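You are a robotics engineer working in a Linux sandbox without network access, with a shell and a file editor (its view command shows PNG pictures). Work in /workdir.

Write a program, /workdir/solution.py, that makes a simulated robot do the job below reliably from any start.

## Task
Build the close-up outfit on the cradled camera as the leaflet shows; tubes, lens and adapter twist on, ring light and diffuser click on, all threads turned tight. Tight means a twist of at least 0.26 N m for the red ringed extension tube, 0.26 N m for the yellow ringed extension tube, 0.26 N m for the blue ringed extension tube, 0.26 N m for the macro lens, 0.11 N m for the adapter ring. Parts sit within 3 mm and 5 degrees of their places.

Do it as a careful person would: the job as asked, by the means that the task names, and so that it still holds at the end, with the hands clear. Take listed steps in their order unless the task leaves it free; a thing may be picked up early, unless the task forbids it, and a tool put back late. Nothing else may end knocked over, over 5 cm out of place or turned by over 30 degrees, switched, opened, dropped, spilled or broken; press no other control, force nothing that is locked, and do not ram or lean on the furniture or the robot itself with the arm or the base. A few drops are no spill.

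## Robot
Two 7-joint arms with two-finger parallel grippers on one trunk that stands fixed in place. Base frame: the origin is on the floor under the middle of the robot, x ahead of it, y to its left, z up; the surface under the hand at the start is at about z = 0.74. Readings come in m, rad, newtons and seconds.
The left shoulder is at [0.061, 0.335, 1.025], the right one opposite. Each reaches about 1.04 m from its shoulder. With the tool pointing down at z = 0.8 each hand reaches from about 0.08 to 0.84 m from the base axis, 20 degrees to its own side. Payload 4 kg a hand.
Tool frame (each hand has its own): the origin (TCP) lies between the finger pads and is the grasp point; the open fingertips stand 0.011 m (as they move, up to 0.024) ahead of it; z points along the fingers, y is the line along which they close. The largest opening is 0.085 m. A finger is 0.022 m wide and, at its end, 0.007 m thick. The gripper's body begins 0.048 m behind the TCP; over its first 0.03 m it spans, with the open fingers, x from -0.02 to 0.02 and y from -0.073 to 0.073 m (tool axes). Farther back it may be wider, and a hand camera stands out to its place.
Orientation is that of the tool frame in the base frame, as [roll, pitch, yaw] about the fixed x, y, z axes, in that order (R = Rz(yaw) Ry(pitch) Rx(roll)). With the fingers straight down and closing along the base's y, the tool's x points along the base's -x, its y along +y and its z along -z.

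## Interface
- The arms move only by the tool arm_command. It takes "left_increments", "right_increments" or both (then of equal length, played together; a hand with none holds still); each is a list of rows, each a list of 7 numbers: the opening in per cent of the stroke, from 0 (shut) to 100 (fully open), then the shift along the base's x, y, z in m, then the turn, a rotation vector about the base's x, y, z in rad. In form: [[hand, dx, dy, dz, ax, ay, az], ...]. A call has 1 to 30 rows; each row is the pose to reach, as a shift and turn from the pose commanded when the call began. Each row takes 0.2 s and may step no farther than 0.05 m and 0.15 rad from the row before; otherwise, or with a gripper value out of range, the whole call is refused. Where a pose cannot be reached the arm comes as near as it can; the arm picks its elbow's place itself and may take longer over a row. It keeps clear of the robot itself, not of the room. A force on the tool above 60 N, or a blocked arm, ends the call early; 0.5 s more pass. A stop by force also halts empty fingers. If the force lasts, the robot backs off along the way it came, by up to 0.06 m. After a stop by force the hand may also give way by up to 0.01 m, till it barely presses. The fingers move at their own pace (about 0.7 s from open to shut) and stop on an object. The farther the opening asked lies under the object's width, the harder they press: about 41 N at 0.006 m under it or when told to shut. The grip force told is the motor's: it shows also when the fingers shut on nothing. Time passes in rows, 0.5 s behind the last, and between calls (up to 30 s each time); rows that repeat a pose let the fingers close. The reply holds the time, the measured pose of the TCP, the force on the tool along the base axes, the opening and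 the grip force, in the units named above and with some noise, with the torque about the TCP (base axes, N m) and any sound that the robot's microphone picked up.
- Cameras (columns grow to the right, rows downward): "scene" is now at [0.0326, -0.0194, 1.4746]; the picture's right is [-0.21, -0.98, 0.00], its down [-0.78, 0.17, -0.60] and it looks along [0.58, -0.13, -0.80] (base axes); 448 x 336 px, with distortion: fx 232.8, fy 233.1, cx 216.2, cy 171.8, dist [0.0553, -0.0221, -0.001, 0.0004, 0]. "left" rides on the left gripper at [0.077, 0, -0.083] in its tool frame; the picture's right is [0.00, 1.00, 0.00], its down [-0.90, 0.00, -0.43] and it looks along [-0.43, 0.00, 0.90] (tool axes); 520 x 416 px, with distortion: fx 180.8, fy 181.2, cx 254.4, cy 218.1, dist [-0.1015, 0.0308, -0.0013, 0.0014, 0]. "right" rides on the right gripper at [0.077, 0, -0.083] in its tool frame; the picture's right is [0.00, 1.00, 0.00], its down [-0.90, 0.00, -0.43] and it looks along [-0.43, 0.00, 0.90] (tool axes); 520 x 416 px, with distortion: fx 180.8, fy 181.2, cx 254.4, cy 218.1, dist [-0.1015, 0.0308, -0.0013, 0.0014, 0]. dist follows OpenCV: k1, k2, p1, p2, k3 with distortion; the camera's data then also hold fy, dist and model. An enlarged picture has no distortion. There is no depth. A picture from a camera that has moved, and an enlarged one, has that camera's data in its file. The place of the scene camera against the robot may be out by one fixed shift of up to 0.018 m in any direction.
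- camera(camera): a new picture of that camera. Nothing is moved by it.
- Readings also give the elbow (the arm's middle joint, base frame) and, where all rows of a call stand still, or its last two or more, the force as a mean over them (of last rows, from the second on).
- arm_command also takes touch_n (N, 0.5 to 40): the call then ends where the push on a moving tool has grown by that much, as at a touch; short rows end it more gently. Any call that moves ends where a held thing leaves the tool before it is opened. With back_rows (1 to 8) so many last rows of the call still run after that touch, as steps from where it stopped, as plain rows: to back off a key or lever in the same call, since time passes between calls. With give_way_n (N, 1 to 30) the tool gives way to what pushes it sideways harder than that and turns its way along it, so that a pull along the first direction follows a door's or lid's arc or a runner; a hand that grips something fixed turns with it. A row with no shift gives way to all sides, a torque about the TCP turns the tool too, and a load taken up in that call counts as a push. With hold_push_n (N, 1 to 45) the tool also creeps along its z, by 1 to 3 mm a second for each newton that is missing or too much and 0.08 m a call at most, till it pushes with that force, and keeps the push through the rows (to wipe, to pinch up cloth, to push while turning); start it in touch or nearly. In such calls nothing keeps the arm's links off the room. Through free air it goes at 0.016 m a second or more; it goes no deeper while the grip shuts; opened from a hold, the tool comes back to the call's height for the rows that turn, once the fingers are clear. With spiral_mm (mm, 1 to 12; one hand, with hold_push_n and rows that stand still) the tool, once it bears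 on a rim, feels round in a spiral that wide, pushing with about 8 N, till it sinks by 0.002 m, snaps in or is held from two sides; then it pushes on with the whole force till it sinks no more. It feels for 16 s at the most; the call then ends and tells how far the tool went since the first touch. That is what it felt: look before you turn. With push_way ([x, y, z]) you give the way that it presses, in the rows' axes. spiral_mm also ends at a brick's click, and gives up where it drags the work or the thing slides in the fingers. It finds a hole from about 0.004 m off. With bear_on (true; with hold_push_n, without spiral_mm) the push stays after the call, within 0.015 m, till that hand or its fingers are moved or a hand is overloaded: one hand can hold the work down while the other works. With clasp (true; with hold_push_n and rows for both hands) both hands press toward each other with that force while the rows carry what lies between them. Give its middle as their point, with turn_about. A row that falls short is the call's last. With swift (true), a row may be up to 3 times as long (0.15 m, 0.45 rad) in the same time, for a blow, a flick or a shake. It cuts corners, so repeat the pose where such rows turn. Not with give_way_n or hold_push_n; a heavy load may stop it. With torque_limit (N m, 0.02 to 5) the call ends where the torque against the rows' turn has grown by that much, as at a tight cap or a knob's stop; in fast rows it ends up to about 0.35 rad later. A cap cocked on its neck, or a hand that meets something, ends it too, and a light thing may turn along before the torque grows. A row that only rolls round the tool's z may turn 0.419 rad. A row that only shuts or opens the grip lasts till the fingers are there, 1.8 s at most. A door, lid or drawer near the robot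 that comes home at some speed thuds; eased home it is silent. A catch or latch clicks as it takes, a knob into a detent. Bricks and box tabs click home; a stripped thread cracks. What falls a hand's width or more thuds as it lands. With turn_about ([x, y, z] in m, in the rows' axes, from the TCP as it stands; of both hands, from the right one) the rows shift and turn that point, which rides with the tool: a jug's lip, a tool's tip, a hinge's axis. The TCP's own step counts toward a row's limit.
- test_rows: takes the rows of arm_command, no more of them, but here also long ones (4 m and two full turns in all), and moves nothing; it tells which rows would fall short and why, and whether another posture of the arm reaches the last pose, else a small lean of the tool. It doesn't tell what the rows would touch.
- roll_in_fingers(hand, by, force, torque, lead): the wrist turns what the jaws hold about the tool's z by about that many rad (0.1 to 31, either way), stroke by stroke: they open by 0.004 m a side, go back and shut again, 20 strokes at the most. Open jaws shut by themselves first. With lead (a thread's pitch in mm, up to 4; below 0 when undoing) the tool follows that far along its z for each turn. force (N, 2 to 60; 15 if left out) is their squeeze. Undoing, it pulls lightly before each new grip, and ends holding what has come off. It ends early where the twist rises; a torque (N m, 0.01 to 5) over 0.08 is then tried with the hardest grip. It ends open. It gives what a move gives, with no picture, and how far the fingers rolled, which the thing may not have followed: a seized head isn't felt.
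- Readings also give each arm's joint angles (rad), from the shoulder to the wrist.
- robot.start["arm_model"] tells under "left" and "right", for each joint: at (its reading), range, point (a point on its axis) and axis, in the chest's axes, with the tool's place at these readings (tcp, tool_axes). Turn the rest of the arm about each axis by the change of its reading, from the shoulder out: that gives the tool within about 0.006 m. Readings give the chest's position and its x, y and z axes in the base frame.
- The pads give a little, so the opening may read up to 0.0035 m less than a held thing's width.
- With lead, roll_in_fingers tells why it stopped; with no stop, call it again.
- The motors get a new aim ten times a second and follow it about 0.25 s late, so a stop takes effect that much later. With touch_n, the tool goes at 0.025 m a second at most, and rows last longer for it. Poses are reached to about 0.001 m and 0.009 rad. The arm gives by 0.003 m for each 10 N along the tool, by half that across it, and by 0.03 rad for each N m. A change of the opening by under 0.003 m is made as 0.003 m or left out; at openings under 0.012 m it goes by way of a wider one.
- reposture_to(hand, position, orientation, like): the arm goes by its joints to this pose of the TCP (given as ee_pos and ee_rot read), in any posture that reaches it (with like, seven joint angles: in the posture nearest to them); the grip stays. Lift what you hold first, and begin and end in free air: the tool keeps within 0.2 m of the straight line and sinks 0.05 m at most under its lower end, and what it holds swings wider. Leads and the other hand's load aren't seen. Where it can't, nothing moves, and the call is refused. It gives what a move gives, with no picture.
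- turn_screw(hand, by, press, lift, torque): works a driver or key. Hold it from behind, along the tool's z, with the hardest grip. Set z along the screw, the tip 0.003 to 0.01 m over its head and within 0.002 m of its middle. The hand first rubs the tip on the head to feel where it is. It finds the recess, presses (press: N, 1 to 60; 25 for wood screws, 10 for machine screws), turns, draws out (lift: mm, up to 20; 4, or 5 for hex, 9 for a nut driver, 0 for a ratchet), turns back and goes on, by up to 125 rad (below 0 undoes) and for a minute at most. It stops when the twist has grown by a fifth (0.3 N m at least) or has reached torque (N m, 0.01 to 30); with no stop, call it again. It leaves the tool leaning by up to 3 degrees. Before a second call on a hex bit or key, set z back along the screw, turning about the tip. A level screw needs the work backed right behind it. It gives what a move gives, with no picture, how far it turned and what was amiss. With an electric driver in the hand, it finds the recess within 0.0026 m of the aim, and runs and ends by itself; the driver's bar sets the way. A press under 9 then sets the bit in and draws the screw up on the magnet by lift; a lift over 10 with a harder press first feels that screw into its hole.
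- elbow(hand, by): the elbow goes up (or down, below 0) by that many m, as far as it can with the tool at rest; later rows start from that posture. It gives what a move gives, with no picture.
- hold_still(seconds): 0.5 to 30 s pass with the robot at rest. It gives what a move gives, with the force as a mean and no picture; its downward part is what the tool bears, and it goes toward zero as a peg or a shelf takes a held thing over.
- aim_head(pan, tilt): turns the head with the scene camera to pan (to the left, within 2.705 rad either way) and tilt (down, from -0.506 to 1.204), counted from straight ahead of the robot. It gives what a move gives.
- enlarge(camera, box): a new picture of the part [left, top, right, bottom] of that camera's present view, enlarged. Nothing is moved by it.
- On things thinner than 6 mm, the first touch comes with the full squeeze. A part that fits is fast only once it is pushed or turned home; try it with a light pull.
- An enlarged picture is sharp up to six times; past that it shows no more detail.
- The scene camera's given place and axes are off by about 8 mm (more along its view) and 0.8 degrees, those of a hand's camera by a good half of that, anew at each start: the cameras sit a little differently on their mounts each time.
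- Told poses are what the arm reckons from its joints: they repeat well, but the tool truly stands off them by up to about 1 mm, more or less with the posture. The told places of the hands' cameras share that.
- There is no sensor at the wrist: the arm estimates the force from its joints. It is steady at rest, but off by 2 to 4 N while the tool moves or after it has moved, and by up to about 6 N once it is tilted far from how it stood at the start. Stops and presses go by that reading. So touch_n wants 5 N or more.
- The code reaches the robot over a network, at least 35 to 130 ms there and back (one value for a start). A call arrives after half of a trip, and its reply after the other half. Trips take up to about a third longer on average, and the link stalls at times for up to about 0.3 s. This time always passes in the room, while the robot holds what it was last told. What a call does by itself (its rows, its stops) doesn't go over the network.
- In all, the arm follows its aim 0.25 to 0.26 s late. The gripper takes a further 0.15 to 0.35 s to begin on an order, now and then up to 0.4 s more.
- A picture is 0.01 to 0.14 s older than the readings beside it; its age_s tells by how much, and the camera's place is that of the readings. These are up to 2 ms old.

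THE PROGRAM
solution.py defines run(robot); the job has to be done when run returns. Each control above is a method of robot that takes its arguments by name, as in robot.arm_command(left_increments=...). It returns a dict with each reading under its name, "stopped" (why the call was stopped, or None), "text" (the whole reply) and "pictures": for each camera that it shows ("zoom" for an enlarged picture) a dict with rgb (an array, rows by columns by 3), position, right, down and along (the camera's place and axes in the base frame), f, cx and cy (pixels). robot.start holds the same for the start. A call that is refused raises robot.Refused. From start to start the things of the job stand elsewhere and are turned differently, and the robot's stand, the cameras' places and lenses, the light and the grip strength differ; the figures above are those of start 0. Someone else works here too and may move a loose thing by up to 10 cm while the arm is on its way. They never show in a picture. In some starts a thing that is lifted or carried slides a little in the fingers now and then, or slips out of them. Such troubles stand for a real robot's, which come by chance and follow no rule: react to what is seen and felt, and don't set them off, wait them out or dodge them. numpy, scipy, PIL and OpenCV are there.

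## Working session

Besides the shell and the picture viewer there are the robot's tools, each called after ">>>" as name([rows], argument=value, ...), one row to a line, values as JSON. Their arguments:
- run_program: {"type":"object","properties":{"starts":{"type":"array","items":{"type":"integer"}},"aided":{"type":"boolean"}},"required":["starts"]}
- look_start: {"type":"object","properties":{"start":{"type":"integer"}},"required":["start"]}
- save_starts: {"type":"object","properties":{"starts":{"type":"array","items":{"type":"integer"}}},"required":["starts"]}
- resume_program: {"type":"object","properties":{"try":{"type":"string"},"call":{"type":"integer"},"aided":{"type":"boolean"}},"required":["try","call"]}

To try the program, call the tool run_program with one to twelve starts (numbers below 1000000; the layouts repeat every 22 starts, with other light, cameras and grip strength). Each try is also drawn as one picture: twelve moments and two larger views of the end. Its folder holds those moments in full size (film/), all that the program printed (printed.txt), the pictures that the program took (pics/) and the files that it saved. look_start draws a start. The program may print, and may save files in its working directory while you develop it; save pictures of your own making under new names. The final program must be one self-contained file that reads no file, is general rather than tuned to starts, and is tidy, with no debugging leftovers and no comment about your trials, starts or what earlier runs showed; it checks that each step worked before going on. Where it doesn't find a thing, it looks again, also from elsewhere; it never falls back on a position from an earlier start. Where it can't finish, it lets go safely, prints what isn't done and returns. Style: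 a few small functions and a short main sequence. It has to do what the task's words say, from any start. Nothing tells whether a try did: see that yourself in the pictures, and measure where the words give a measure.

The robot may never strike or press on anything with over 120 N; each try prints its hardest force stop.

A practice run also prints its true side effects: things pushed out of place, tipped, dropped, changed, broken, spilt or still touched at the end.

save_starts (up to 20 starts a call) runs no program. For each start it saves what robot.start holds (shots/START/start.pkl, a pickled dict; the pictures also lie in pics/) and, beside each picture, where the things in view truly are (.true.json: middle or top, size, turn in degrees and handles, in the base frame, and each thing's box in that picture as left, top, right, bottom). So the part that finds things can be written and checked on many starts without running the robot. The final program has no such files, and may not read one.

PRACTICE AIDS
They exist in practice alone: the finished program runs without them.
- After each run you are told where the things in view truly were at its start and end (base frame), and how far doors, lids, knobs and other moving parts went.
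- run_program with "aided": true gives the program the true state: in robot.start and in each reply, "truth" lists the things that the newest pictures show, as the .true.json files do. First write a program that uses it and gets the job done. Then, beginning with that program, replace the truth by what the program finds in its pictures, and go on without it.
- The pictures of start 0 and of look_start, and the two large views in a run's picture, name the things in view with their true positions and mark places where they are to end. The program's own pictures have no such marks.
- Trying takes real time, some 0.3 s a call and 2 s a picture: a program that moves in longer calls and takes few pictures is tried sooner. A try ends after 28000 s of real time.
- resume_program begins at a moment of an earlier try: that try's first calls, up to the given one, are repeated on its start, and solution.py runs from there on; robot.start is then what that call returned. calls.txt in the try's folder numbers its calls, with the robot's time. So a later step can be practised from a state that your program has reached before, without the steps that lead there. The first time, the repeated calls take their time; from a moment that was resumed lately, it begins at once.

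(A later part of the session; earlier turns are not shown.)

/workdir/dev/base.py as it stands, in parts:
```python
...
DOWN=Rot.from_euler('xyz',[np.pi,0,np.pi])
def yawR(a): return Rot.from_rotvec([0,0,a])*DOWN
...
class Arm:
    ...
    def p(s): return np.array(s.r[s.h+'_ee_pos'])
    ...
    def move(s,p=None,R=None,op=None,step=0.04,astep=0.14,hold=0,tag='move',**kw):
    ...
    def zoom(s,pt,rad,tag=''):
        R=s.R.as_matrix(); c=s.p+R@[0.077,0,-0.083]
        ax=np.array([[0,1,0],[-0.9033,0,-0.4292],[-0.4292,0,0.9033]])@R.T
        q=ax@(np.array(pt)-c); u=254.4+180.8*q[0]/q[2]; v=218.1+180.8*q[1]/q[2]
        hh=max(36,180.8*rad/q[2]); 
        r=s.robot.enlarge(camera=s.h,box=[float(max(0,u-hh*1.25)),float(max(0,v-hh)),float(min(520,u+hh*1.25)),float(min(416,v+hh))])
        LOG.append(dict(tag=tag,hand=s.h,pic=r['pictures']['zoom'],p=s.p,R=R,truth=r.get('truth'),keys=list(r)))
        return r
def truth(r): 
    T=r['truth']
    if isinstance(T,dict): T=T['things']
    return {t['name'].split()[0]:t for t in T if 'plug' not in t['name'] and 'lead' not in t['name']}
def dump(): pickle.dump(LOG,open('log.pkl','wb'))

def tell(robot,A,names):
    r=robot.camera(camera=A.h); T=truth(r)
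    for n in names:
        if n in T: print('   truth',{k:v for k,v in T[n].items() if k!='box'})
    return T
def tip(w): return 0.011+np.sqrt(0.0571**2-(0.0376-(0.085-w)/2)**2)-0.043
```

>>> resume_program(try="007_start1", call=19, aided=true)

```text
start 1: the program ran to its end; ended at 66 s after 53 calls; force stops 0; side effects: macro long is still touched; picture: runs/008_start1/film.png
truly, at the start (base frame, m): red ringed extension tube middle [0.487, 0.086, 0.768], turned -69.0 degrees; yellow ringed extension tube middle [0.629, 0.095, 0.76], turned 28.0 degrees; blue ringed extension tube middle [0.705, 0.008, 0.757], turned -153.0 degrees; macro lens middle [0.503, -0.165, 0.778], turned 86.0 degrees; adapter ring middle [0.645, -0.09, 0.758], turned -90.0 degrees; ring light middle [0.641, -0.25, 0.756], turned -23.0 degrees; diffuser ring middle [0.727, -0.13, 0.756], turned -90.0 degrees; cradled camera body middle [0.547, -0.065, 0.774], turned -90.0 degrees; close-up work board middle [0.615, -0.065, 0.755], turned -90.0 degrees; white plug middle [0.5, -0.53, 0.745], turned -90.0 degrees; blue plug middle [0.499, 0.41, 0.746], turned -90.0 degrees; red plug middle [0.499, 0.45, 0.746], turned -90.0 degrees; green plug middle [0.497, -0.564, 0.746], turned -90.0 degrees; white lead middle [0.67, -0.53, 0.743]
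truly, at the end (base frame, m): red ringed extension tube middle [0.54, -0.069, 0.808], turned -109.0 degrees; yellow ringed extension tube middle [0.629, 0.095, 0.76], turned 28.0 degrees; blue ringed extension tube middle [0.705, 0.008, 0.757], turned -153.0 degrees; macro lens middle [0.503, -0.165, 0.778], turned 86.0 degrees; adapter ring middle [0.645, -0.09, 0.758], turned -90.0 degrees; ring light middle [0.641, -0.25, 0.756], turned -23.0 degrees; diffuser ring middle [0.727, -0.13, 0.756], turned -90.0 degrees; cradled camera body middle [0.547, -0.065, 0.774], turned -89.0 degrees; close-up work board middle [0.615, -0.065, 0.755], turned -90.0 degrees; close-up leaflet middle [0.907, -0.07, 0.873], turned -88.0 degrees; red plug middle [0.499, 0.45, 0.746], turned -90.0 degrees; blue plug middle [0.499, 0.41, 0.746], turned -90.0 degrees
 -0.07] w=0.0567 ff=29.1 j7=1.086 stop=None []
[1.25] t=53.2 p=[ 0.5391 -0.0669  0.8269] err_mm=[-0.9  1.5 -1.4] rot=[ 0.0059 -0.0003 -1.2596] F=[-1.8, 4.2, 4.4] M=[-0.39, -0.12, -0.2] w=0.0567 ff=28.0 j7=1.107 stop=None []
[1.22] t=54.4 p=[ 0.5391 -0.0669  0.8269] err_mm=[-0.9  1.5 -1.4] rot=[ 0.0073  0.     -1.2306] F=[-1.5, 3.1, 4.9] M=[-0.15, -0.01, -0.14] w=0.0567 ff=28.5 j7=1.131 stop=None []
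[1.19] t=55.6 p=[ 0.539  -0.0669  0.8269] err_mm=[-1.   1.5 -1.4] rot=[ 0.0023 -0.0016 -1.1976] F=[-2.6, 2.2, 5.1] M=[0.0, -0.23, -0.13] w=0.0567 ff=28.6 j7=1.157 stop=None []
[1.16] t=56.8 p=[ 0.539  -0.067   0.8269] err_mm=[-1.   1.4 -1.4] rot=[ 0.0032 -0.0021 -1.1676] F=[-2.7, 2.0, 4.9] M=[-0.17, -0.12, 0.04] w=0.0567 ff=28.9 j7=1.182 stop=None []
[1.13] t=58.0 p=[ 0.5389 -0.067   0.8269] err_mm=[-1.1  1.4 -1.4] rot=[ 0.0043 -0.0003 -1.1376] F=[-2.1, 1.9, 4.5] M=[-0.02, -0.02, -0.05] w=0.0567 ff=29.0 j7=1.208 stop=None []
[1.10] t=59.2 p=[ 0.5389 -0.0671  0.827 ] err_mm=[-1.1  1.3 -1.3] rot=[ 0.0043 -0.0002 -1.1066] F=[-3.1, 0.4, 4.5] M=[-0.07, -0.17, -0.1] w=0.0567 ff=29.1 j7=1.236 stop=None []
[1.07] t=60.4 p=[ 0.5389 -0.0671  0.827 ] err_mm=[-1.1  1.3 -1.3] rot=[ 0.0025  0.0009 -1.0736] F=[-2.6, 1.0, 3.7] M=[-0.17, -0.22, -0.13] w=0.0567 ff=28.8 j7=1.262 stop=None []
[1.04] t=61.5 p=[ 0.5389 -0.0671  0.827 ] err_mm=[-1.1  1.3 -1.3] rot=[ 0.0025  0.001  -1.0456] F=[-3.2, 0.5, 4.4] M=[0.04, -0.23, -0.14] w=0.0567 ff=28.7 j7=1.286 stop=None []
[1.01] t=62.7 p=[ 0.5389 -0.0672  0.827 ] err_mm=[-1.1  1.2 -1.3] rot=[ 0.0025  0.001  -1.0136] F=[-2.2, 1.7, 4.8] M=[-0.02, -0.13, -0.13] w=0.0567 ff=28.7 j7=1.314 stop=None []
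[0.98] t=63.9 p=[ 0.5388 -0.0672  0.827 ] err_mm=[-1.2  1.2 -1.3] rot=[ 0.0004  0.0021 -0.9806] F=[-3.0, 1.1, 4.5] M=[-0.08, -0.18, 0.0] w=0.0567 ff=28.8 j7=1.342 stop=None []
[0.95] t=65.1 p=[ 0.5388 -0.0673  0.827 ] err_mm=[-1.2  1.1 -1.3] rot=[ 0.0004  0.0021 -0.9536] F=[-2.7, 0.2, 4.2] M=[0.04, -0.16, -0.05] w=0.0567 ff=29.0 j7=1.365 stop=None []
[0.92] t=66.3 p=[ 0.5388 -0.0673  0.827 ] err_mm=[-1.2  1.1 -1.3] rot=[ 0.0015  0.0016 -0.9246] F=[-2.6, 0.2, 4.1] M=[-0.04, -0.11, 0.0] w=0.0567 ff=28.4 j7=1.389 stop=None []
   truth {'name': 'red ringed extension tube', 'centre': [0.54, -0.069, 0.808], 'size': [0.057, 0.054, 0.041], 'yaw': -109.0, 'tilt': 0, 'foot_top_z': [0.787, 0.828]}
   truth {'name': 'cradled camera body', 'centre': [0.547, -0.065, 0.774], 'size': [0.108, 0.074, 0.044], 'yaw': -89.0, 'tilt': 0, 'foot_top_z': [0.752, 0.796]}
```

```bash
cd /workdir; cat $(ls -d runs/* | tail -1)/printed.txt | sed -e "s/'size'[^]]*\], //; s/'foot_top.*//; s/err_mm[^]]*\]//" | cut -c1-220
```

```text
[0.20] t=21.6 p=[ 0.54   -0.0684  0.8283]  rot=[-0.0008 -0.0019 -0.2006] F=[-2.4, -1.5, 7.2] M=[0.0, -0.24, 0.09] w=0.0549 ff=28.3 j7=2.004 stop=None []
[0.40] t=23.0 p=[ 0.54   -0.0683  0.8283]  rot=[-0.0008 -0.0019 -0.3996] F=[-1.7, -1.1, 8.3] M=[-0.11, -0.11, 0.18] w=0.0549 ff=28.5 j7=1.834 stop=None []
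[0.60] t=24.4 p=[ 0.54   -0.0683  0.8282]  rot=[-0.     -0.0021 -0.6006] F=[-1.4, 0.5, 7.4] M=[-0.16, 0.02, 0.21] w=0.0549 ff=28.7 j7=1.663 stop=None []
[0.70] t=25.6 p=[ 0.54   -0.0683  0.8282]  rot=[-0.0018 -0.0037 -0.6956] F=[-2.5, -0.8, 7.6] M=[-0.28, -0.22, 0.18] w=0.0549 ff=28.0 j7=1.581 stop=None []
[0.80] t=26.7 p=[ 0.54   -0.0683  0.8282]  rot=[-0.0018 -0.0026 -0.7946] F=[-3.3, -1.6, 7.8] M=[0.09, -0.29, 0.34] w=0.0549 ff=28.3 j7=1.499 stop=None []
[0.83] t=27.9 p=[ 0.54   -0.0683  0.8282]  rot=[-0.0011 -0.004  -0.8236] F=[-3.3, -1.6, 8.5] M=[0.0, -0.21, 0.4] w=0.0549 ff=28.9 j7=1.473 stop=None []
[0.86] t=29.1 p=[ 0.54   -0.0682  0.8282]  rot=[-0.0021 -0.0036 -0.8536] F=[-2.4, -1.8, 7.7] M=[0.01, 0.03, 0.3] w=0.0549 ff=28.0 j7=1.449 stop=None []
[0.89] t=30.3 p=[ 0.54   -0.0682  0.8282]  rot=[-0.0009 -0.003  -0.8816] F=[-2.4, -1.6, 7.3] M=[-0.02, -0.11, 0.42] w=0.0549 ff=28.9 j7=1.424 stop=None []
[0.92] t=31.5 p=[ 0.54   -0.0682  0.8282]  rot=[-0.0024 -0.0034 -0.9106] F=[-1.6, -1.6, 8.0] M=[-0.1, -0.03, 0.37] w=0.0549 ff=28.6 j7=1.4 stop=None []
   truth {'name': 'red ringed extension tube', 'centre': [0.54, -0.069, 0.807], 'yaw': -122.0, 'tilt': 0, 
   truth {'name': 'cradled camera body', 'centre': [0.547, -0.065, 0.774], 'yaw': -90.0, 'tilt': 0, 
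[0.95] t=32.8 p=[ 0.54   -0.0681  0.8282]  rot=[ 0.0001 -0.0035 -0.9386] F=[-0.7, -0.6, 8.2] M=[-0.27, 0.08, 0.39] w=0.0549 ff=28.9 j7=1.375 stop=None []
   truth {'name': 'red ringed extension tube', 'centre': [0.54, -0.069, 0.807], 'yaw': -124.0, 'tilt': 0, 
   truth {'name': 'cradled camera body', 'centre': [0.547, -0.065, 0.774], 'yaw': -90.0, 'tilt': 0, 
[0.98] t=34.0 p=[ 0.54   -0.0681  0.8283]  rot=[-0.0015 -0.0063 -0.9736] F=[-1.4, -0.5, 7.5] M=[-0.25, -0.06, 0.4] w=0.0549 ff=28.1 j7=1.346 stop=None []
   truth {'name': 'red ringed extension tube', 'centre': [0.54, -0.069, 0.807], 'yaw': -126.0, 'tilt': 0, 
   truth {'name': 'cradled camera body', 'centre': [0.547, -0.065, 0.774], 'yaw': -90.0, 'tilt': 0, 
[1.01] t=35.3 p=[ 0.54   -0.0681  0.8283]  rot=[-0.001  -0.0054 -1.0016] F=[-1.7, -0.3, 8.0] M=[-0.11, -0.16, 0.41] w=0.0549 ff=28.6 j7=1.321 stop=None []
   truth {'name': 'red ringed extension tube', 'centre': [0.54, -0.069, 0.807], 'yaw': -127.0, 'tilt': 0, 
   truth {'name': 'cradled camera body', 'centre': [0.547, -0.065, 0.774], 'yaw': -90.0, 'tilt': 0, 
[1.04] t=36.6 p=[ 0.54   -0.0681  0.8283]  rot=[-0.0011 -0.0054 -1.0286] F=[-2.5, -0.1, 8.3] M=[-0.08, -0.09, 0.33] w=0.0549 ff=28.4 j7=1.299 stop=None []
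   truth {'name': 'red ringed extension tube', 'centre': [0.54, -0.068, 0.807], 'yaw': -129.0, 'tilt': 0, 
   truth {'name': 'cradled camera body', 'centre': [0.547, -0.065, 0.774], 'yaw': -90.0, 'tilt': 0, 
[1.07] t=37.9 p=[ 0.5401 -0.0679  0.8284]  rot=[-0.0007 -0.0045 -1.0606] F=[-0.9, 0.2, 6.3] M=[-0.01, -0.14, 0.45] w=0.0549 ff=28.4 j7=1.272 stop=None []
   truth {'name': 'red ringed extension tube', 'centre': [0.54, -0.068, 0.807], 'yaw': -131.0, 'tilt': 0, 
   truth {'name': 'cradled camera body', 'centre': [0.547, -0.064, 0.774], 'yaw': -91.0, 'tilt': 0, 
[1.10] t=39.2 p=[ 0.54   -0.068   0.8284]  rot=[ 0.0011 -0.0055 -1.0786] F=[-1.0, 0.1, 5.9] M=[-0.08, -0.08, 0.73] w=0.0549 ff=28.6 j7=1.258 stop=None []
   truth {'name': 'red ringed extension tube', 'centre': [0.54, -0.068, 0.807], 'yaw': -132.0, 'tilt': 0, 
   truth {'name': 'cradled camera body', 'centre': [0.547, -0.064, 0.774], 'yaw': -91.0, 'tilt': 0, 
[1.13] t=40.4 p=[ 0.5399 -0.0677  0.8282]  rot=[ 0.0023 -0.0076 -1.0996] F=[-0.1, 0.4, 4.0] M=[-0.13, -0.09, 1.16] w=0.0553 ff=29.1 j7=1.237 stop=None []
   truth {'name': 'red ringed extension tube', 'centre': [0.54, -0.068, 0.807], 'yaw': -132.0, 'tilt': 0, 
   truth {'name': 'cradled camera body', 'centre': [0.547, -0.064, 0.774], 'yaw': -91.0, 'tilt': 0, 
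[1.16] t=41.7 p=[ 0.5402 -0.0681  0.8279]  rot=[-0.0008 -0.002  -1.1276] F=[-1.4, -0.1, 5.2] M=[-0.17, -0.35, 1.1] w=0.0556 ff=28.9 j7=1.218 stop=None []
   truth {'name': 'red ringed extension tube', 'centre': [0.54, -0.068, 0.807], 'yaw': -132.0, 'tilt': 0, 
   truth {'name': 'cradled camera body', 'centre': [0.547, -0.064, 0.774], 'yaw': -91.0, 'tilt': 0, 
[1.19] t=43.0 p=[ 0.5396 -0.0677  0.8278]  rot=[ 0.0014 -0.0047 -1.1606] F=[-1.1, 0.8, 6.0] M=[-0.33, -0.25, 0.99] w=0.056 ff=28.9 j7=1.187 stop=None []
   truth {'name': 'red ringed extension tube', 'centre': [0.54, -0.068, 0.807], 'yaw': -132.0, 'tilt': 0, 
   truth {'name': 'cradled camera body', 'centre': [0.547, -0.064, 0.774], 'yaw': -91.0, 'tilt': 0, 
[1.22] t=44.3 p=[ 0.5395 -0.0667  0.8275]  rot=[ 0.0031 -0.006  -1.1976] F=[-0.3, 0.9, 5.4] M=[-0.12, -0.02, 0.97] w=0.0563 ff=29.2 j7=1.155 stop=None []
   truth {'name': 'red ringed extension tube', 'centre': [0.54, -0.068, 0.807], 'yaw': -132.0, 'tilt': 0, 
   truth {'name': 'cradled camera body', 'centre': [0.547, -0.064, 0.774], 'yaw': -91.0, 'tilt': 0, 
[1.25] t=45.7 p=[ 0.5394 -0.0662  0.8274]  rot=[ 0.0049 -0.0034 -1.2186] F=[0.4, 1.8, 5.3] M=[-0.1, 0.03, 0.81] w=0.0563 ff=29.3 j7=1.138 stop=None []
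   truth {'name': 'red ringed extension tube', 'centre': [0.54, -0.068, 0.807], 'yaw': -132.0, 'tilt': 0, 
   truth {'name': 'cradled camera body', 'centre': [0.547, -0.064, 0.774], 'yaw': -91.0, 'tilt': 0, 
[1.28] t=47.0 p=[ 0.5395 -0.0662  0.8272]  rot=[ 0.0056  0.0012 -1.2516] F=[-1.0, 2.6, 5.4] M=[-0.19, -0.01, 0.72] w=0.0567 ff=29.1 j7=1.114 stop=None []
   truth {'name': 'red ringed extension tube', 'centre': [0.54, -0.068, 0.807], 'yaw': -132.0, 'tilt': 0, 
   truth {'name': 'cradled camera body', 'centre': [0.547, -0.064, 0.774], 'yaw': -91.0, 'tilt': 0, 
[1.31] t=48.3 p=[ 0.5395 -0.0664  0.827 ]  rot=[ 0.008   0.0007 -1.2866] F=[-0.4, 3.8, 3.8] M=[-0.24, -0.03, 0.76] w=0.0567 ff=28.1 j7=1.086 stop=None []
   truth {'name': 'red ringed extension tube', 'centre': [0.54, -0.068, 0.807], 'yaw': -132.0, 'tilt': 0, 
   truth {'name': 'cradled camera body', 'centre': [0.547, -0.064, 0.774], 'yaw': -91.0, 'tilt': 0, 
[1.34] t=49.5 p=[ 0.5395 -0.0662  0.8269]  rot=[ 0.0074 -0.0003 -1.3196] F=[0.5, 3.5, 3.4] M=[-0.19, -0.2, 0.79] w=0.0567 ff=28.5 j7=1.056 stop=None []
   truth {'name': 'red ringed extension tube', 'centre': [0.54, -0.068, 0.807], 'yaw': -132.0, 'tilt': 0, 
   truth {'name': 'cradled camera body', 'centre': [0.547, -0.064, 0.774], 'yaw': -91.0, 'tilt': 0, 
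[1.31] t=50.8 p=[ 0.5394 -0.0662  0.8269]  rot=[ 0.0067 -0.0011 -1.3146] F=[-0.5, 3.7, 3.9] M=[-0.23, -0.23, -0.04] w=0.0567 ff=28.5 j7=1.059 stop=None []
[1.28] t=52.0 p=[ 0.5392 -0.0667  0.8269]  rot=[ 0.0052 -0.0012 -1.2826] F=[-3.0, 3.8, 5.0] M=[-0.3, -0.18, -0.07] w=0.0567 ff=29.1 j7=1.086 stop=None []
[1.25] t=53.2 p=[ 0.5391 -0.0669  0.8269]  rot=[ 0.0059 -0.0003 -1.2596] F=[-1.8, 4.2, 4.4] M=[-0.39, -0.12, -0.2] w=0.0567 ff=28.0 j7=1.107 stop=None []
[1.22] t=54.4 p=[ 0.5391 -0.0669  0.8269]  rot=[ 0.0073  0.     -1.2306] F=[-1.5, 3.1, 4.9] M=[-0.15, -0.01, -0.14] w=0.0567 ff=28.5 j7=1.131 stop=None []
[1.19] t=55.6 p=[ 0.539  -0.0669  0.8269]  rot=[ 0.0023 -0.0016 -1.1976] F=[-2.6, 2.2, 5.1] M=[0.0, -0.23, -0.13] w=0.0567 ff=28.6 j7=1.157 stop=None []
[1.16] t=56.8 p=[ 0.539  -0.067   0.8269]  rot=[ 0.0032 -0.0021 -1.1676] F=[-2.7, 2.0, 4.9] M=[-0.17, -0.12, 0.04] w=0.0567 ff=28.9 j7=1.182 stop=None []
[1.13] t=58.0 p=[ 0.5389 -0.067   0.8269]  rot=[ 0.0043 -0.0003 -1.1376] F=[-2.1, 1.9, 4.5] M=[-0.02, -0.02, -0.05] w=0.0567 ff=29.0 j7=1.208 stop=None []
[1.10] t=59.2 p=[ 0.5389 -0.0671  0.827 ]  rot=[ 0.0043 -0.0002 -1.1066] F=[-3.1, 0.4, 4.5] M=[-0.07, -0.17, -0.1] w=0.0567 ff=29.1 j7=1.236 stop=None []
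[1.07] t=60.4 p=[ 0.5389 -0.0671  0.827 ]  rot=[ 0.0025  0.0009 -1.0736] F=[-2.6, 1.0, 3.7] M=[-0.17, -0.22, -0.13] w=0.0567 ff=28.8 j7=1.262 stop=None []
[1.04] t=61.5 p=[ 0.5389 -0.0671  0.827 ]  rot=[ 0.0025  0.001  -1.0456] F=[-3.2, 0.5, 4.4] M=[0.04, -0.23, -0.14] w=0.0567 ff=28.7 j7=1.286 stop=None []
[1.01] t=62.7 p=[ 0.5389 -0.0672  0.827 ]  rot=[ 0.0025  0.001  -1.0136] F=[-2.2, 1.7, 4.8] M=[-0.02, -0.13, -0.13] w=0.0567 ff=28.7 j7=1.314 stop=None []
[0.98] t=63.9 p=[ 0.5388 -0.0672  0.827 ]  rot=[ 0.0004  0.0021 -0.9806] F=[-3.0, 1.1, 4.5] M=[-0.08, -0.18, 0.0] w=0.0567 ff=28.8 j7=1.342 stop=None []
[0.95] t=65.1 p=[ 0.5388 -0.0673  0.827 ]  rot=[ 0.0004  0.0021 -0.9536] F=[-2.7, 0.2, 4.2] M=[0.04, -0.16, -0.05] w=0.0567 ff=29.0 j7=1.365 stop=None []
[0.92] t=66.3 p=[ 0.5388 -0.0673  0.827 ]  rot=[ 0.0015  0.0016 -0.9246] F=[-2.6, 0.2, 4.1] M=[-0.04, -0.11, 0.0] w=0.0567 ff=28.4 j7=1.389 stop=None []
   truth {'name': 'red ringed extension tube', 'centre': [0.54, -0.069, 0.808], 'yaw': -109.0, 'tilt': 0, 
   truth {'name': 'cradled camera body', 'centre': [0.547, -0.065, 0.774], 'yaw': -89.0, 'tilt': 0, 
```

```bash
cd /workdir; cat > dev/e4.py <<'E'
def szoom(robot,pt,rad):
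    pic=robot.start['pictures']['scene']
    q=np.array([pic['right'],pic['down'],pic['along']])@(np.array(pt)-pic['position'])
    u,v=pic['cx']+pic['f']*q[0]/q[2],pic['cy']+pic['f']*q[1]/q[2]; h=max(28,pic['f']*rad/q[2])
    r=robot.enlarge(camera='scene',box=[float(u-h*4/3),float(v-h),float(u+h*4/3),float(v+h)])
    return truth(r)
def pct(w): return w/0.085*100
def run(robot):
    T=truth(robot.start)
    A=Arm(robot,'right'); L=Arm(robot,'left')
    L.move([0.35,0.5,1.05],DOWN,step=0.05)
    m=np.array([0.540,-0.1185,0.7915])
    for n,depth,yaw,tq in [('red',0.022,0,.55),('yellow',0.015,0,.55),('blue',0.010,0,.55),('macro',0.025,0,.55),('adapter',0.0135,-2.9,.3)]:
        print('=====',n)
        c=np.array(T[n]['centre']); top=T[n]['foot_top_z'][1]
        safe=m[2]+0.05
        A.move([c[0],c[1],max(safe,top+0.07)],yawR(yaw),op=88,step=0.05)
        T.update(tell(robot,A,[n])); c=np.array(T[n]['centre']); top=T[n]['foot_top_z'][1]; H=T[n]['size'][2]
        A.move([c[0],c[1],top+0.06],step=0.05)
        A.zoom([c[0],c[1],top],0.045,n)
        z=top-depth+tip(0.056)
        A.move([c[0],c[1],z],step=0.03,touch_n=12) if 0 else A.move([c[0],c[1],z],step=0.03)
        A.move(op=0)
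        zz=z-(top-H)+m[2]
        A.move([c[0],c[1],zz+0.025],step=0.05)
        A.zoom(A.p+[0,0,top-z],0.04,n+'_held')
        A.move([m[0],m[1],zz+0.025],DOWN,step=0.05)
        A.move([m[0],m[1],zz+0.003],step=0.025)
        A.move([m[0],m[1],zz-0.012],step=0.005,touch_n=8)
        print('sunk',A.p[2]-zz)
        A.move(hold=2,hold_push_n=8)
        A.move(R=yawR(-1.6),astep=0.07,torque_limit=tq)
        A.move(hold=2,tag='after')
        A.move(op=88)
        T.update(tell(robot,A,[n,'cradled']))
        m[2]=T[n]['foot_top_z'][1]
        A.move([m[0],m[1],m[2]+0.06],DOWN,step=0.05)
        A.zoom(m,0.045,n+'_on')
        szoom(robot,m,0.1)
    dump()
E
cat dev/base.py dev/e4.py > solution.py
```

```text
(no output)
```

>>> run_program(starts=[21], aided=true)

```text
start 21: the program ran to its end; ended at 116 s after 96 calls; force stops 0; side effects: none; picture: runs/009_start21/film.png
truly, at the start (base frame, m): red ringed extension tube middle [0.541, 0.078, 0.768], turned 0.0 degrees; yellow ringed extension tube middle [0.638, 0.061, 0.76], turned 94.0 degrees; blue ringed extension tube middle [0.731, -0.297, 0.757], turned -66.0 degrees; macro lens middle [0.463, 0.039, 0.778], turned -178.0 degrees; adapter ring middle [0.645, -0.14, 0.758], turned -90.0 degrees; ring light middle [0.628, -0.315, 0.756], turned 166.0 degrees; diffuser ring middle [0.727, -0.18, 0.756], turned -90.0 degrees; cradled camera body middle [0.547, -0.115, 0.774], turned -90.0 degrees; close-up work board middle [0.615, -0.115, 0.755], turned -90.0 degrees; blue plug middle [0.499, 0.36, 0.746], turned -90.0 degrees; blue lead middle [0.67, 0.36, 0.743]; red plug middle [0.499, 0.4, 0.746], turned -90.0 degrees; red lead middle [0.67, 0.4, 0.743]; white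 plug middle [0.5, -0.58, 0.745], turned -90.0 degrees
truly, at the end (base frame, m): red ringed extension tube middle [0.541, 0.078, 0.768], turned 0.0 degrees; yellow ringed extension tube middle [0.638, 0.061, 0.76], turned 94.0 degrees; blue ringed extension tube middle [0.54, -0.117, 0.796], turned -163.0 degrees; macro lens middle [0.463, 0.039, 0.778], turned -178.0 degrees; adapter ring middle [0.54, -0.117, 0.815], turned 63.0 degrees; ring light middle [0.628, -0.315, 0.756], turned 166.0 degrees; diffuser ring middle [0.727, -0.18, 0.756], turned -90.0 degrees; cradled camera body middle [0.548, -0.114, 0.774], turned -90.0 degrees; close-up work board middle [0.615, -0.115, 0.755], turned -90.0 degrees; red plug middle [0.499, 0.4, 0.746], turned -90.0 degrees; blue plug middle [0.499, 0.36, 0.746], turned -90.0 degrees; close-up leaflet middle [0.91, -0.087, 0.873], turned -91.0 degrees
e] t=102.8 p=[ 0.6448 -0.1395  0.859 ] err_mm=[-0.2     0.5    -0.7188] rot=[-0.0064  0.0045 -2.8936] F=[0.7, 0.7, -0.7] M=[-0.11, 0.19, -0.17] w=0.0552 ff=41.9 j7=-0.588 stop=None []
[move] t=107.6 p=[ 0.5407 -0.1181  0.8595] err_mm=[ 0.7     0.4    -0.2188] rot=[-0.0066  0.     -0.0036] F=[1.6, 1.1, -0.9] M=[-0.28, 0.22, -0.24] w=0.0552 ff=42.3 j7=1.866 stop=None []
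[move] t=108.3 p=[ 0.5408 -0.1179  0.8376] err_mm=[ 0.8     0.6    -0.1188] rot=[ 0.0006 -0.004  -0.0016] F=[1.5, 0.8, -0.4] M=[-0.4, -0.02, -0.11] w=0.0552 ff=42.3 j7=1.852 stop=None []
[move] t=109.7 p=[ 0.5402 -0.1183  0.8313] err_mm=[0.2    0.2    8.5812] rot=[-0.0016 -0.002  -0.0016] F=[0.5, 0.2, 0.3] M=[-0.26, 0.0, -0.27] w=0.0552 ff=42.4 j7=1.85 stop=stopped in row 4 (right hand): the force on the tool changed by as much as was asked; the commanded pose now lies on the row's line, as far along as the tool got ["stopped in row 4 (right hand): the force on the tool changed by as much as was asked; the commanded pose now lies on the row's line, as far along as the tool got"]
sunk -0.003418770571510077
[move] t=110.9 p=[ 0.5403 -0.1182  0.8312] err_mm=[ 0.1  0.1 -0.1] rot=[-0.0056 -0.006  -0.0016] F=[-0.8, -0.8, 9.0] M=[-0.39, 0.03, -0.29] w=0.0552 ff=42.3 j7=1.848 stop=None []
[move] t=112.2 p=[ 0.5414 -0.1174  0.8313] err_mm=[1.1 0.8 0.1] rot=[-0.0021 -0.0069 -0.1506] F=[3.5, -0.3, 1.0] M=[0.0, 0.36, -0.08] w=0.0552 ff=41.7 j7=1.705 stop=stopped in row 3 (right hand): the torque grew by the amount asked; the commanded pose is now the measured one ['stopped in row 3 (right hand): the torque grew by the amount asked; the commanded pose is now the measured one']
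[after] t=113.4 p=[ 0.5414 -0.1176  0.8313] err_mm=[ 0.  -0.2  0. ] rot=[-0.0021 -0.0069 -0.1506] F=[3.3, -0.3, 0.7] M=[0.01, 0.35, -0.09] w=0.0552 ff=42.3 j7=1.703 stop=None []
[move] t=114.5 p=[ 0.5414 -0.1176  0.8313] err_mm=[ 0.  -0.2  0. ] rot=[-0.0021 -0.0069 -0.1506] F=[3.3, -0.4, 0.8] M=[0.01, 0.35, -0.09] w=0.0751 ff=0.1 j7=1.703 stop=None []
   truth {'name': 'adapter ring', 'centre': [0.54, -0.117, 0.815], 'size': [0.058, 0.055, 0.02], 'yaw': 63.0, 'tilt': 0, 'foot_top_z': [0.805, 0.825]}
   truth {'name': 'cradled camera body', 'centre': [0.548, -0.114, 0.774], 'size': [0.108, 0.074, 0.044], 'yaw': -90.0, 'tilt': 0, 'foot_top_z': [0.752, 0.796]}
[move] t=115.5 p=[ 0.5399 -0.1193  0.8854] err_mm=[-0.1 -0.8  0.4] rot=[ 0.0016  0.002  -0.0066] F=[1.2, 0.2, -0.6] M=[-0.16, -0.04, -0.12] w=0.0751 ff=0.1 j7=1.881 stop=None []
```

```bash
cd /workdir; cat $(ls -d runs/* | tail -1)/printed.txt | sed -e "s/'size'[^]]*\], //; s/err_mm[^]]*\]//" | cut -c1-260
```

```text
[move] t=3.7 p=[0.3506 0.4994 1.0504]  rot=[-0.0006  0.002   0.0004] F=[-2.0, 0.3, -0.9] M=[0.01, -0.25, 0.08] w=0.0852 ff=0.1 j7=3.054 stop=None []
===== red
[move] t=6.3 p=[ 0.508  -0.0421  0.9281]  rot=[ 0.0036 -0.002  -0.0026] F=[0.7, -0.2, 0.0] M=[-0.18, 0.08, -0.1] w=0.0751 ff=0.1 j7=1.81 stop=None ['right hand out of reach, approached as far as the arm can: row 8 (row 8: joint 1 at its end (1 is at the should
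   truth {'name': 'red ringed extension tube', 'centre': [0.541, 0.078, 0.768], 'yaw': 0.0, 'tilt': 0, 'foot_top_z': [0.748, 0.789]}
[move] t=7.1 p=[ 0.5087 -0.0417  0.9268]  rot=[ 0.0016 -0.002  -0.0026] F=[0.3, 0.8, 0.0] M=[-0.43, 0.03, -0.12] w=0.0751 ff=0.0 j7=1.812 stop=None ['right hand out of reach, approached as far as the arm can: row 1 (row 1: joint 1 at its end (1 is at the shoul
[move] t=7.9 p=[ 0.5099 -0.0412  0.9258]  rot=[ 0.0106 -0.0051 -0.0106] F=[1.2, 1.2, 0.6] M=[-0.37, -0.03, -0.21] w=0.0751 ff=0.1 j7=1.803 stop=None ['right hand out of reach, approached as far as the arm can: row 1 (row 1: joint 1 at its end (1 is at the shou
[move] t=9.6 p=[ 0.5098 -0.0412  0.9257]  rot=[ 0.0106 -0.0051 -0.0106] F=[1.2, 1.1, 0.6] M=[-0.36, -0.03, -0.22] w=0.0 ff=32.6 j7=1.803 stop=None []
[move] t=10.4 p=[ 0.5107 -0.04    0.9247]  rot=[ 0.0086 -0.003  -0.0106] F=[1.6, -0.1, -0.2] M=[-0.13, 0.23, -0.17] w=0.0 ff=32.1 j7=1.805 stop=None ['right hand out of reach, approached as far as the arm can: row 1 (row 1: joint 1 at its end (1 is at the shou
[move] t=11.6 p=[ 0.5399 -0.1185  0.8562]  rot=[ 0.0036  0.002  -0.0004] F=[0.7, 0.0, 0.7] M=[-0.09, 0.06, -0.09] w=0.0 ff=32.8 j7=1.892 stop=None []
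[move] t=12.3 p=[ 0.5404 -0.1187  0.8342]  rot=[ 0.0004 -0.     -0.0006] F=[2.6, 0.6, 0.8] M=[-0.28, 0.33, -0.19] w=0.0 ff=32.8 j7=1.876 stop=None []
[move] t=13.6 p=[ 0.5404 -0.1188  0.8194]  rot=[ 0.0016 -0.     -0.0006] F=[1.0, 0.5, -0.4] M=[-0.29, 0.06, 0.0] w=0.0 ff=32.3 j7=1.868 stop=None []
sunk -0.011318770571509984
[move] t=14.8 p=[ 0.5406 -0.1189  0.809 ]  rot=[ 0.0016 -0.     -0.0006] F=[1.0, 0.6, 1.8] M=[-0.31, 0.02, -0.29] w=0.0 ff=32.9 j7=1.861 stop=None []
[move] t=21.9 p=[ 0.5405 -0.1191  0.809 ]  rot=[-0.0052 -0.0026 -1.6056] F=[1.2, -0.8, 0.3] M=[0.06, 0.04, -0.21] w=0.0 ff=32.0 j7=0.328 stop=None []
[after] t=23.1 p=[ 0.5406 -0.1191  0.809 ]  rot=[-0.0036 -0.0011 -1.6036] F=[1.2, -0.8, 0.4] M=[0.06, 0.03, -0.22] w=0.0 ff=32.4 j7=0.33 stop=None []
[move] t=24.6 p=[ 0.5403 -0.1191  0.8088]  rot=[-0.0044 -0.0018 -1.6026] F=[1.0, -0.1, -0.7] M=[-0.05, 0.22, -0.18] w=0.0751 ff=0.1 j7=0.332 stop=None []
   truth {'name': 'red ringed extension tube', 'centre': [0.541, 0.078, 0.768], 'yaw': 0.0, 'tilt': 0, 'foot_top_z': [0.748, 0.789]}
   truth {'name': 'cradled camera body', 'centre': [0.547, -0.115, 0.774], 'yaw': -90.0, 'tilt': 0, 'foot_top_z': [0.752, 0.796]}
[move] t=27.6 p=[ 0.5396 -0.117   0.8488]  rot=[0.0006 0.003  0.0066] F=[0.7, 0.2, -0.4] M=[-0.29, 0.15, 0.03] w=0.0751 ff=0.1 j7=1.888 stop=None []
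===== yellow
[move] t=28.6 p=[ 0.574  -0.0551  0.846 ]  rot=[-0.0016  0.008   0.0016] F=[0.0, 0.5, -1.2] M=[-0.22, -0.16, -0.04] w=0.0751 ff=0.1 j7=1.943 stop=None ['right hand out of reach, approached as far as the arm can: row 2 (row 2: joint 1 at its end (1 is at the sh
   truth {'name': 'yellow ringed extension tube', 'centre': [0.638, 0.061, 0.76], 'yaw': 94.0, 'tilt': 0, 'foot_top_z': [0.748, 0.773]}
[move] t=29.4 p=[ 0.5748 -0.0547  0.8466]  rot=[0.0066 0.004  0.0016] F=[1.3, 0.4, 0.6] M=[-0.22, 0.0, -0.15] w=0.0751 ff=0.1 j7=1.937 stop=None ['right hand out of reach, approached as far as the arm can: row 1 (row 1: joint 1 at its end (1 is at the shoulder
[move] t=30.2 p=[ 0.576  -0.0537  0.8455]  rot=[0.0066 0.004  0.0016] F=[0.5, 1.3, -0.6] M=[-0.32, -0.09, -0.2] w=0.0751 ff=0.0 j7=1.937 stop=None ['right hand out of reach, approached as far as the arm can: row 1 (row 1: joint 1 at its end (1 is at the should
[move] t=31.7 p=[ 0.5761 -0.0539  0.8453]  rot=[ 0.0126 -0.     -0.0036] F=[1.3, 0.9, 0.1] M=[-0.17, 0.05, -0.26] w=0.0 ff=30.8 j7=1.929 stop=None []
[move] t=32.5 p=[ 0.5765 -0.0532  0.8455]  rot=[ 0.0126 -0.     -0.0036] F=[3.3, -0.2, 0.4] M=[-0.07, 0.42, -0.05] w=0.0 ff=31.0 j7=1.934 stop=None ['right hand out of reach, approached as far as the arm can: row 1 (row 1: joint 1 at its end (1 is at the shoul
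[move] t=33.5 p=[ 0.5408 -0.119   0.8452]  rot=[ 0.0006 -0.007   0.0056] F=[1.2, 2.1, 0.6] M=[-0.55, 0.17, -0.13] w=0.0 ff=31.1 j7=1.861 stop=None []
[move] t=34.2 p=[ 0.5397 -0.118   0.8222]  rot=[-0.0036 -0.002   0.0056] F=[1.9, -0.2, 0.7] M=[-0.17, 0.21, -0.17] w=0.0 ff=31.2 j7=1.848 stop=None []
[move] t=35.5 p=[ 0.5411 -0.1182  0.809 ]  rot=[-0.0016 -0.004   0.0056] F=[1.5, 0.6, 3.3] M=[-0.22, 0.05, -0.1] w=0.0 ff=32.8 j7=1.845 stop=None []
sunk -0.010218770571509994
[move] t=36.7 p=[ 0.5411 -0.1182  0.809 ]  rot=[-0.0016 -0.004   0.0056] F=[0.1, -0.3, 9.1] M=[-0.24, 0.11, -0.12] w=0.0 ff=32.5 j7=1.845 stop=None []
[move] t=41.8 p=[ 0.5413 -0.1185  0.8089]  rot=[ 0.0035 -0.0068 -1.6036] F=[1.4, -1.7, 5.7] M=[-0.23, 0.1, 0.04] w=0.0 ff=32.6 j7=0.283 stop=None []
[after] t=43.0 p=[ 0.5412 -0.1185  0.8089]  rot=[ 0.0035 -0.0068 -1.6036] F=[1.3, -1.7, 5.6] M=[-0.22, 0.1, 0.01] w=0.0 ff=32.5 j7=0.281 stop=None []
[move] t=45.1 p=[ 0.5409 -0.1188  0.8087]  rot=[ 0.0012 -0.0044 -1.6026] F=[1.4, 1.3, -0.3] M=[-0.3, 0.23, -0.27] w=0.0751 ff=0.0 j7=0.284 stop=None []
   truth {'name': 'yellow ringed extension tube', 'centre': [0.638, 0.061, 0.76], 'yaw': 94.0, 'tilt': 0, 'foot_top_z': [0.748, 0.773]}
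   truth {'name': 'cradled camera body', 'centre': [0.548, -0.114, 0.774], 'yaw': -90.0, 'tilt': 0, 'foot_top_z': [0.752, 0.796]}
[move] t=48.1 p=[ 0.5391 -0.1183  0.8298]  rot=[-0.0036  0.003   0.0016] F=[1.0, 0.7, -1.2] M=[-0.25, 0.07, -0.15] w=0.0751 ff=0.1 j7=1.852 stop=None []
===== blue
[move] t=50.0 p=[ 0.7297 -0.2974  0.8314]  rot=[-0.0036  0.007  -0.0006] F=[1.0, 0.2, 0.6] M=[-0.27, 0.06, -0.11] w=0.0751 ff=0.1 j7=2.651 stop=None []
   truth {'name': 'blue ringed extension tube', 'centre': [0.731, -0.297, 0.757], 'yaw': -66.0, 'tilt': 0, 'foot_top_z': [0.748, 0.766]}
[move] t=50.8 p=[ 0.7302 -0.2971  0.8228]  rot=[-0.0056  0.004  -0.0016] F=[-0.6, 0.4, 0.9] M=[-0.16, -0.21, -0.19] w=0.0751 ff=0.0 j7=2.641 stop=None []
[move] t=52.0 p=[ 0.7301 -0.2969  0.7726]  rot=[-0.0056  0.004  -0.0016] F=[1.7, 0.4, -0.5] M=[-0.25, 0.28, -0.19] w=0.0751 ff=0.0 j7=2.618 stop=None []
[move] t=54.0 p=[ 0.7302 -0.2968  0.7726]  rot=[-0.0056  0.004  -0.0016] F=[1.8, 0.6, -0.1] M=[-0.26, 0.3, -0.15] w=0.0556 ff=42.6 j7=2.618 stop=None []
[move] t=54.9 p=[ 0.7298 -0.2964  0.8223]  rot=[-0.0056  0.005  -0.0016] F=[-0.2, 0.0, -0.8] M=[-0.1, -0.25, -0.24] w=0.0556 ff=42.4 j7=2.642 stop=None []
[move] t=56.9 p=[ 0.5386 -0.1177  0.8227]  rot=[-0.0056  0.005  -0.0016] F=[2.7, 0.3, -0.1] M=[-0.16, 0.36, -0.01] w=0.0544 ff=38.2 j7=1.843 stop=None []
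[move] t=57.6 p=[ 0.5399 -0.1176  0.8122]  rot=[-0.0036 -0.005  -0.0016] F=[-1.8, -2.8, 22.5] M=[-0.25, 0.13, 0.03] w=0.0544 ff=38.2 j7=1.836 stop=None []
[move] t=58.7 p=[ 0.5399 -0.1174  0.8123]  rot=[-0.0036 -0.002  -0.0016] F=[1.0, 0.9, 0.4] M=[-0.2, 0.11, -0.21] w=0.0544 ff=37.8 j7=1.838 stop=stopped in row 3 (right hand): the force on the tool changed by as much as was asked; the commanded pose now lies on
sunk 0.011081229428489991
[move] t=59.9 p=[ 0.5395 -0.1176  0.8122]  rot=[-0.0036 -0.005  -0.0016] F=[-0.4, 1.7, 8.8] M=[-0.18, 0.13, -0.3] w=0.0544 ff=38.0 j7=1.834 stop=None []
[move] t=67.2 p=[ 0.5402 -0.1162  0.812 ]  rot=[ 0.0163  0.0025 -1.5956] F=[0.4, 2.1, 6.5] M=[-0.06, -0.27, -0.04] w=0.0544 ff=37.7 j7=0.29 stop=None []
[after] t=68.3 p=[ 0.5402 -0.1163  0.8121]  rot=[ 0.0179  0.004  -1.5956] F=[0.5, 2.3, 6.4] M=[-0.14, -0.25, -0.05] w=0.0544 ff=37.2 j7=0.288 stop=None []
[move] t=69.9 p=[ 0.5402 -0.1165  0.8121]  rot=[ 0.0179  0.004  -1.5956] F=[-0.3, 0.3, 0.1] M=[-0.08, -0.09, -0.13] w=0.0751 ff=0.1 j7=0.288 stop=None []
   truth {'name': 'blue ringed extension tube', 'centre': [0.54, -0.117, 0.796], 'yaw': -163.0, 'tilt': 0, 'foot_top_z': [0.787, 0.805]}
   truth {'name': 'cradled camera body', 'centre': [0.548, -0.114, 0.774], 'yaw': -90.0, 'tilt': 0, 'foot_top_z': [0.752, 0.796]}
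[move] t=72.9 p=[ 0.5387 -0.1207  0.8606]  rot=[-0.0086 -0.004  -0.0006] F=[1.8, 0.0, -0.4] M=[-0.07, 0.2, -0.18] w=0.0751 ff=0.0 j7=1.861 stop=None []
===== macro
[move] t=74.1 p=[ 0.5002 -0.0414  0.8671]  rot=[-0.0126 -0.005  -0.0036] F=[0.8, 0.3, 1.3] M=[-0.18, 0.04, -0.15] w=0.0751 ff=0.0 j7=1.707 stop=None ['right hand out of reach, approached as far as the arm can: row 3 (row 3: joint 1 at its end (1 is at the shou
   truth {'name': 'macro lens', 'centre': [0.463, 0.039, 0.778], 'yaw': -178.0, 'tilt': 0, 'foot_top_z': [0.748, 0.808]}
[move] t=74.9 p=[ 0.5008 -0.0413  0.8683]  rot=[-0.0036 -0.007  -0.0086] F=[0.3, 1.1, 0.5] M=[-0.18, 0.02, 0.0] w=0.0751 ff=0.0 j7=1.707 stop=None ['right hand out of reach, approached as far as the arm can: row 1 (row 1: joint 1 at its end (1 is at the should
[move] t=75.7 p=[ 0.5013 -0.04    0.8667]  rot=[-0.0046 -0.005  -0.0086] F=[0.9, 0.1, 0.9] M=[-0.08, 0.07, 0.13] w=0.0751 ff=0.0 j7=1.707 stop=None ['right hand out of reach, approached as far as the arm can: row 1 (row 1: joint 1 at its end (1 is at the shoul
[move] t=77.6 p=[ 0.5012 -0.04    0.8667]  rot=[-0.0056 -0.005  -0.0156] F=[1.4, -0.8, 0.4] M=[0.1, 0.13, -0.13] w=0.0 ff=34.5 j7=1.702 stop=None []
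[move] t=78.4 p=[ 0.5017 -0.0389  0.8665]  rot=[-0.0056 -0.005  -0.0156] F=[1.5, -0.9, 0.1] M=[-0.1, 0.13, -0.11] w=0.0 ff=34.3 j7=1.703 stop=None ['right hand out of reach, approached as far as the arm can: row 1 (row 1: joint 1 at its end (1 is at the should
[move] t=79.4 p=[ 0.5391 -0.1187  0.8861]  rot=[ 0.0066 -0.     -0.0036] F=[-0.3, 0.6, -0.5] M=[-0.17, -0.31, -0.13] w=0.0 ff=34.6 j7=1.883 stop=None []
[move] t=80.1 p=[ 0.5392 -0.1186  0.864 ]  rot=[ 0.0016 -0.     -0.0056] F=[1.5, -1.3, -1.5] M=[0.07, 0.14, -0.14] w=0.0 ff=34.8 j7=1.866 stop=None []
[move] t=81.4 p=[ 0.5403 -0.119   0.8486]  rot=[ 0.0016 -0.002  -0.0056] F=[1.0, 0.0, 0.2] M=[-0.19, -0.01, -0.1] w=0.0 ff=34.7 j7=1.861 stop=None []
sunk -0.011618770571510062
[move] t=82.6 p=[ 0.5395 -0.1189  0.8403]  rot=[ 0.0016 -0.002  -0.0056] F=[1.2, 0.0, 1.8] M=[-0.04, -0.16, -0.02] w=0.0 ff=34.5 j7=1.854 stop=None []
[move] t=87.7 p=[ 0.5394 -0.1194  0.8403]  rot=[ 0.0027 -0.006  -1.5986] F=[1.3, 1.0, -0.2] M=[-0.31, 0.33, -0.15] w=0.0 ff=35.0 j7=0.326 stop=None []
[after] t=88.9 p=[ 0.5393 -0.1193  0.8404]  rot=[ 0.0027 -0.006  -1.5986] F=[1.6, 1.2, 0.0] M=[-0.29, 0.3, -0.11] w=0.0 ff=34.6 j7=0.326 stop=None []
[move] t=90.4 p=[ 0.5393 -0.1193  0.8404]  rot=[ 0.0027 -0.006  -1.5986] F=[1.7, 1.1, 0.1] M=[-0.29, 0.31, -0.11] w=0.0751 ff=0.1 j7=0.326 stop=None []
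   truth {'name': 'macro lens', 'centre': [0.463, 0.039, 0.778], 'yaw': -178.0, 'tilt': 0, 'foot_top_z': [0.748, 0.808]}
   truth {'name': 'cradled camera body', 'centre': [0.548, -0.114, 0.774], 'yaw': -90.0, 'tilt': 0, 'foot_top_z': [0.752, 0.796]}
[move] t=93.4 p=[ 0.5408 -0.1177  0.868 ]  rot=[-0.0016 -0.002   0.0036] F=[1.3, 0.8, -0.2] M=[-0.15, 0.09, -0.05] w=0.0751 ff=0.0 j7=1.878 stop=None []
===== adapter
[move] t=98.2 p=[ 0.6452 -0.139   0.8584]  rot=[-0.0037  0.0063 -2.8966] F=[0.5, 0.9, -0.2] M=[-0.18, 0.1, -0.41] w=0.0751 ff=0.1 j7=-0.586 stop=None []
   truth {'name': 'adapter ring', 'centre': [0.645, -0.14, 0.758], 'yaw': -90.0, 'tilt': 0, 'foot_top_z': [0.748, 0.768]}
[move] t=99.0 p=[ 0.6458 -0.1393  0.8277]  rot=[-0.0066  0.0059 -2.8956] F=[0.7, -0.5, 0.3] M=[-0.21, 0.15, -0.11] w=0.0751 ff=0.0 j7=-0.604 stop=None []
[move] t=100.0 p=[ 0.6451 -0.1391  0.7746]  rot=[-0.0064  0.0045 -2.8936] F=[0.8, 0.3, 0.7] M=[0.0, -0.03, -0.16] w=0.0751 ff=0.0 j7=-0.637 stop=None []
[move] t=101.8 p=[ 0.6452 -0.1396  0.7748]  rot=[-0.0035  0.0048 -2.8956] F=[0.5, 0.7, 0.9] M=[-0.09, -0.01, -0.12] w=0.0552 ff=42.8 j7=-0.637 stop=None []
[move] t=102.8 p=[ 0.6448 -0.1395  0.859 ]  rot=[-0.0064  0.0045 -2.8936] F=[0.7, 0.7, -0.7] M=[-0.11, 0.19, -0.17] w=0.0552 ff=41.9 j7=-0.588 stop=None []
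[move] t=107.6 p=[ 0.5407 -0.1181  0.8595]  rot=[-0.0066  0.     -0.0036] F=[1.6, 1.1, -0.9] M=[-0.28, 0.22, -0.24] w=0.0552 ff=42.3 j7=1.866 stop=None []
[move] t=108.3 p=[ 0.5408 -0.1179  0.8376]  rot=[ 0.0006 -0.004  -0.0016] F=[1.5, 0.8, -0.4] M=[-0.4, -0.02, -0.11] w=0.0552 ff=42.3 j7=1.852 stop=None []
[move] t=109.7 p=[ 0.5402 -0.1183  0.8313]  rot=[-0.0016 -0.002  -0.0016] F=[0.5, 0.2, 0.3] M=[-0.26, 0.0, -0.27] w=0.0552 ff=42.4 j7=1.85 stop=stopped in row 4 (right hand): the force on the tool changed by as much as was asked; the commanded pose now lies on
sunk -0.003418770571510077
[move] t=110.9 p=[ 0.5403 -0.1182  0.8312]  rot=[-0.0056 -0.006  -0.0016] F=[-0.8, -0.8, 9.0] M=[-0.39, 0.03, -0.29] w=0.0552 ff=42.3 j7=1.848 stop=None []
[move] t=112.2 p=[ 0.5414 -0.1174  0.8313]  rot=[-0.0021 -0.0069 -0.1506] F=[3.5, -0.3, 1.0] M=[0.0, 0.36, -0.08] w=0.0552 ff=41.7 j7=1.705 stop=stopped in row 3 (right hand): the torque grew by the amount asked; the commanded pose is now the measured one ['st
[after] t=113.4 p=[ 0.5414 -0.1176  0.8313]  rot=[-0.0021 -0.0069 -0.1506] F=[3.3, -0.3, 0.7] M=[0.01, 0.35, -0.09] w=0.0552 ff=42.3 j7=1.703 stop=None []
[move] t=114.5 p=[ 0.5414 -0.1176  0.8313]  rot=[-0.0021 -0.0069 -0.1506] F=[3.3, -0.4, 0.8] M=[0.01, 0.35, -0.09] w=0.0751 ff=0.1 j7=1.703 stop=None []
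   truth {'name': 'adapter ring', 'centre': [0.54, -0.117, 0.815], 'yaw': 63.0, 'tilt': 0, 'foot_top_z': [0.805, 0.825]}
   truth {'name': 'cradled camera body', 'centre': [0.548, -0.114, 0.774], 'yaw': -90.0, 'tilt': 0, 'foot_top_z': [0.752, 0.796]}
[move] t=115.5 p=[ 0.5399 -0.1193  0.8854]  rot=[ 0.0016  0.002  -0.0066] F=[1.2, 0.2, -0.6] M=[-0.16, -0.04, -0.12] w=0.0751 ff=0.1 j7=1.881 stop=None []
```

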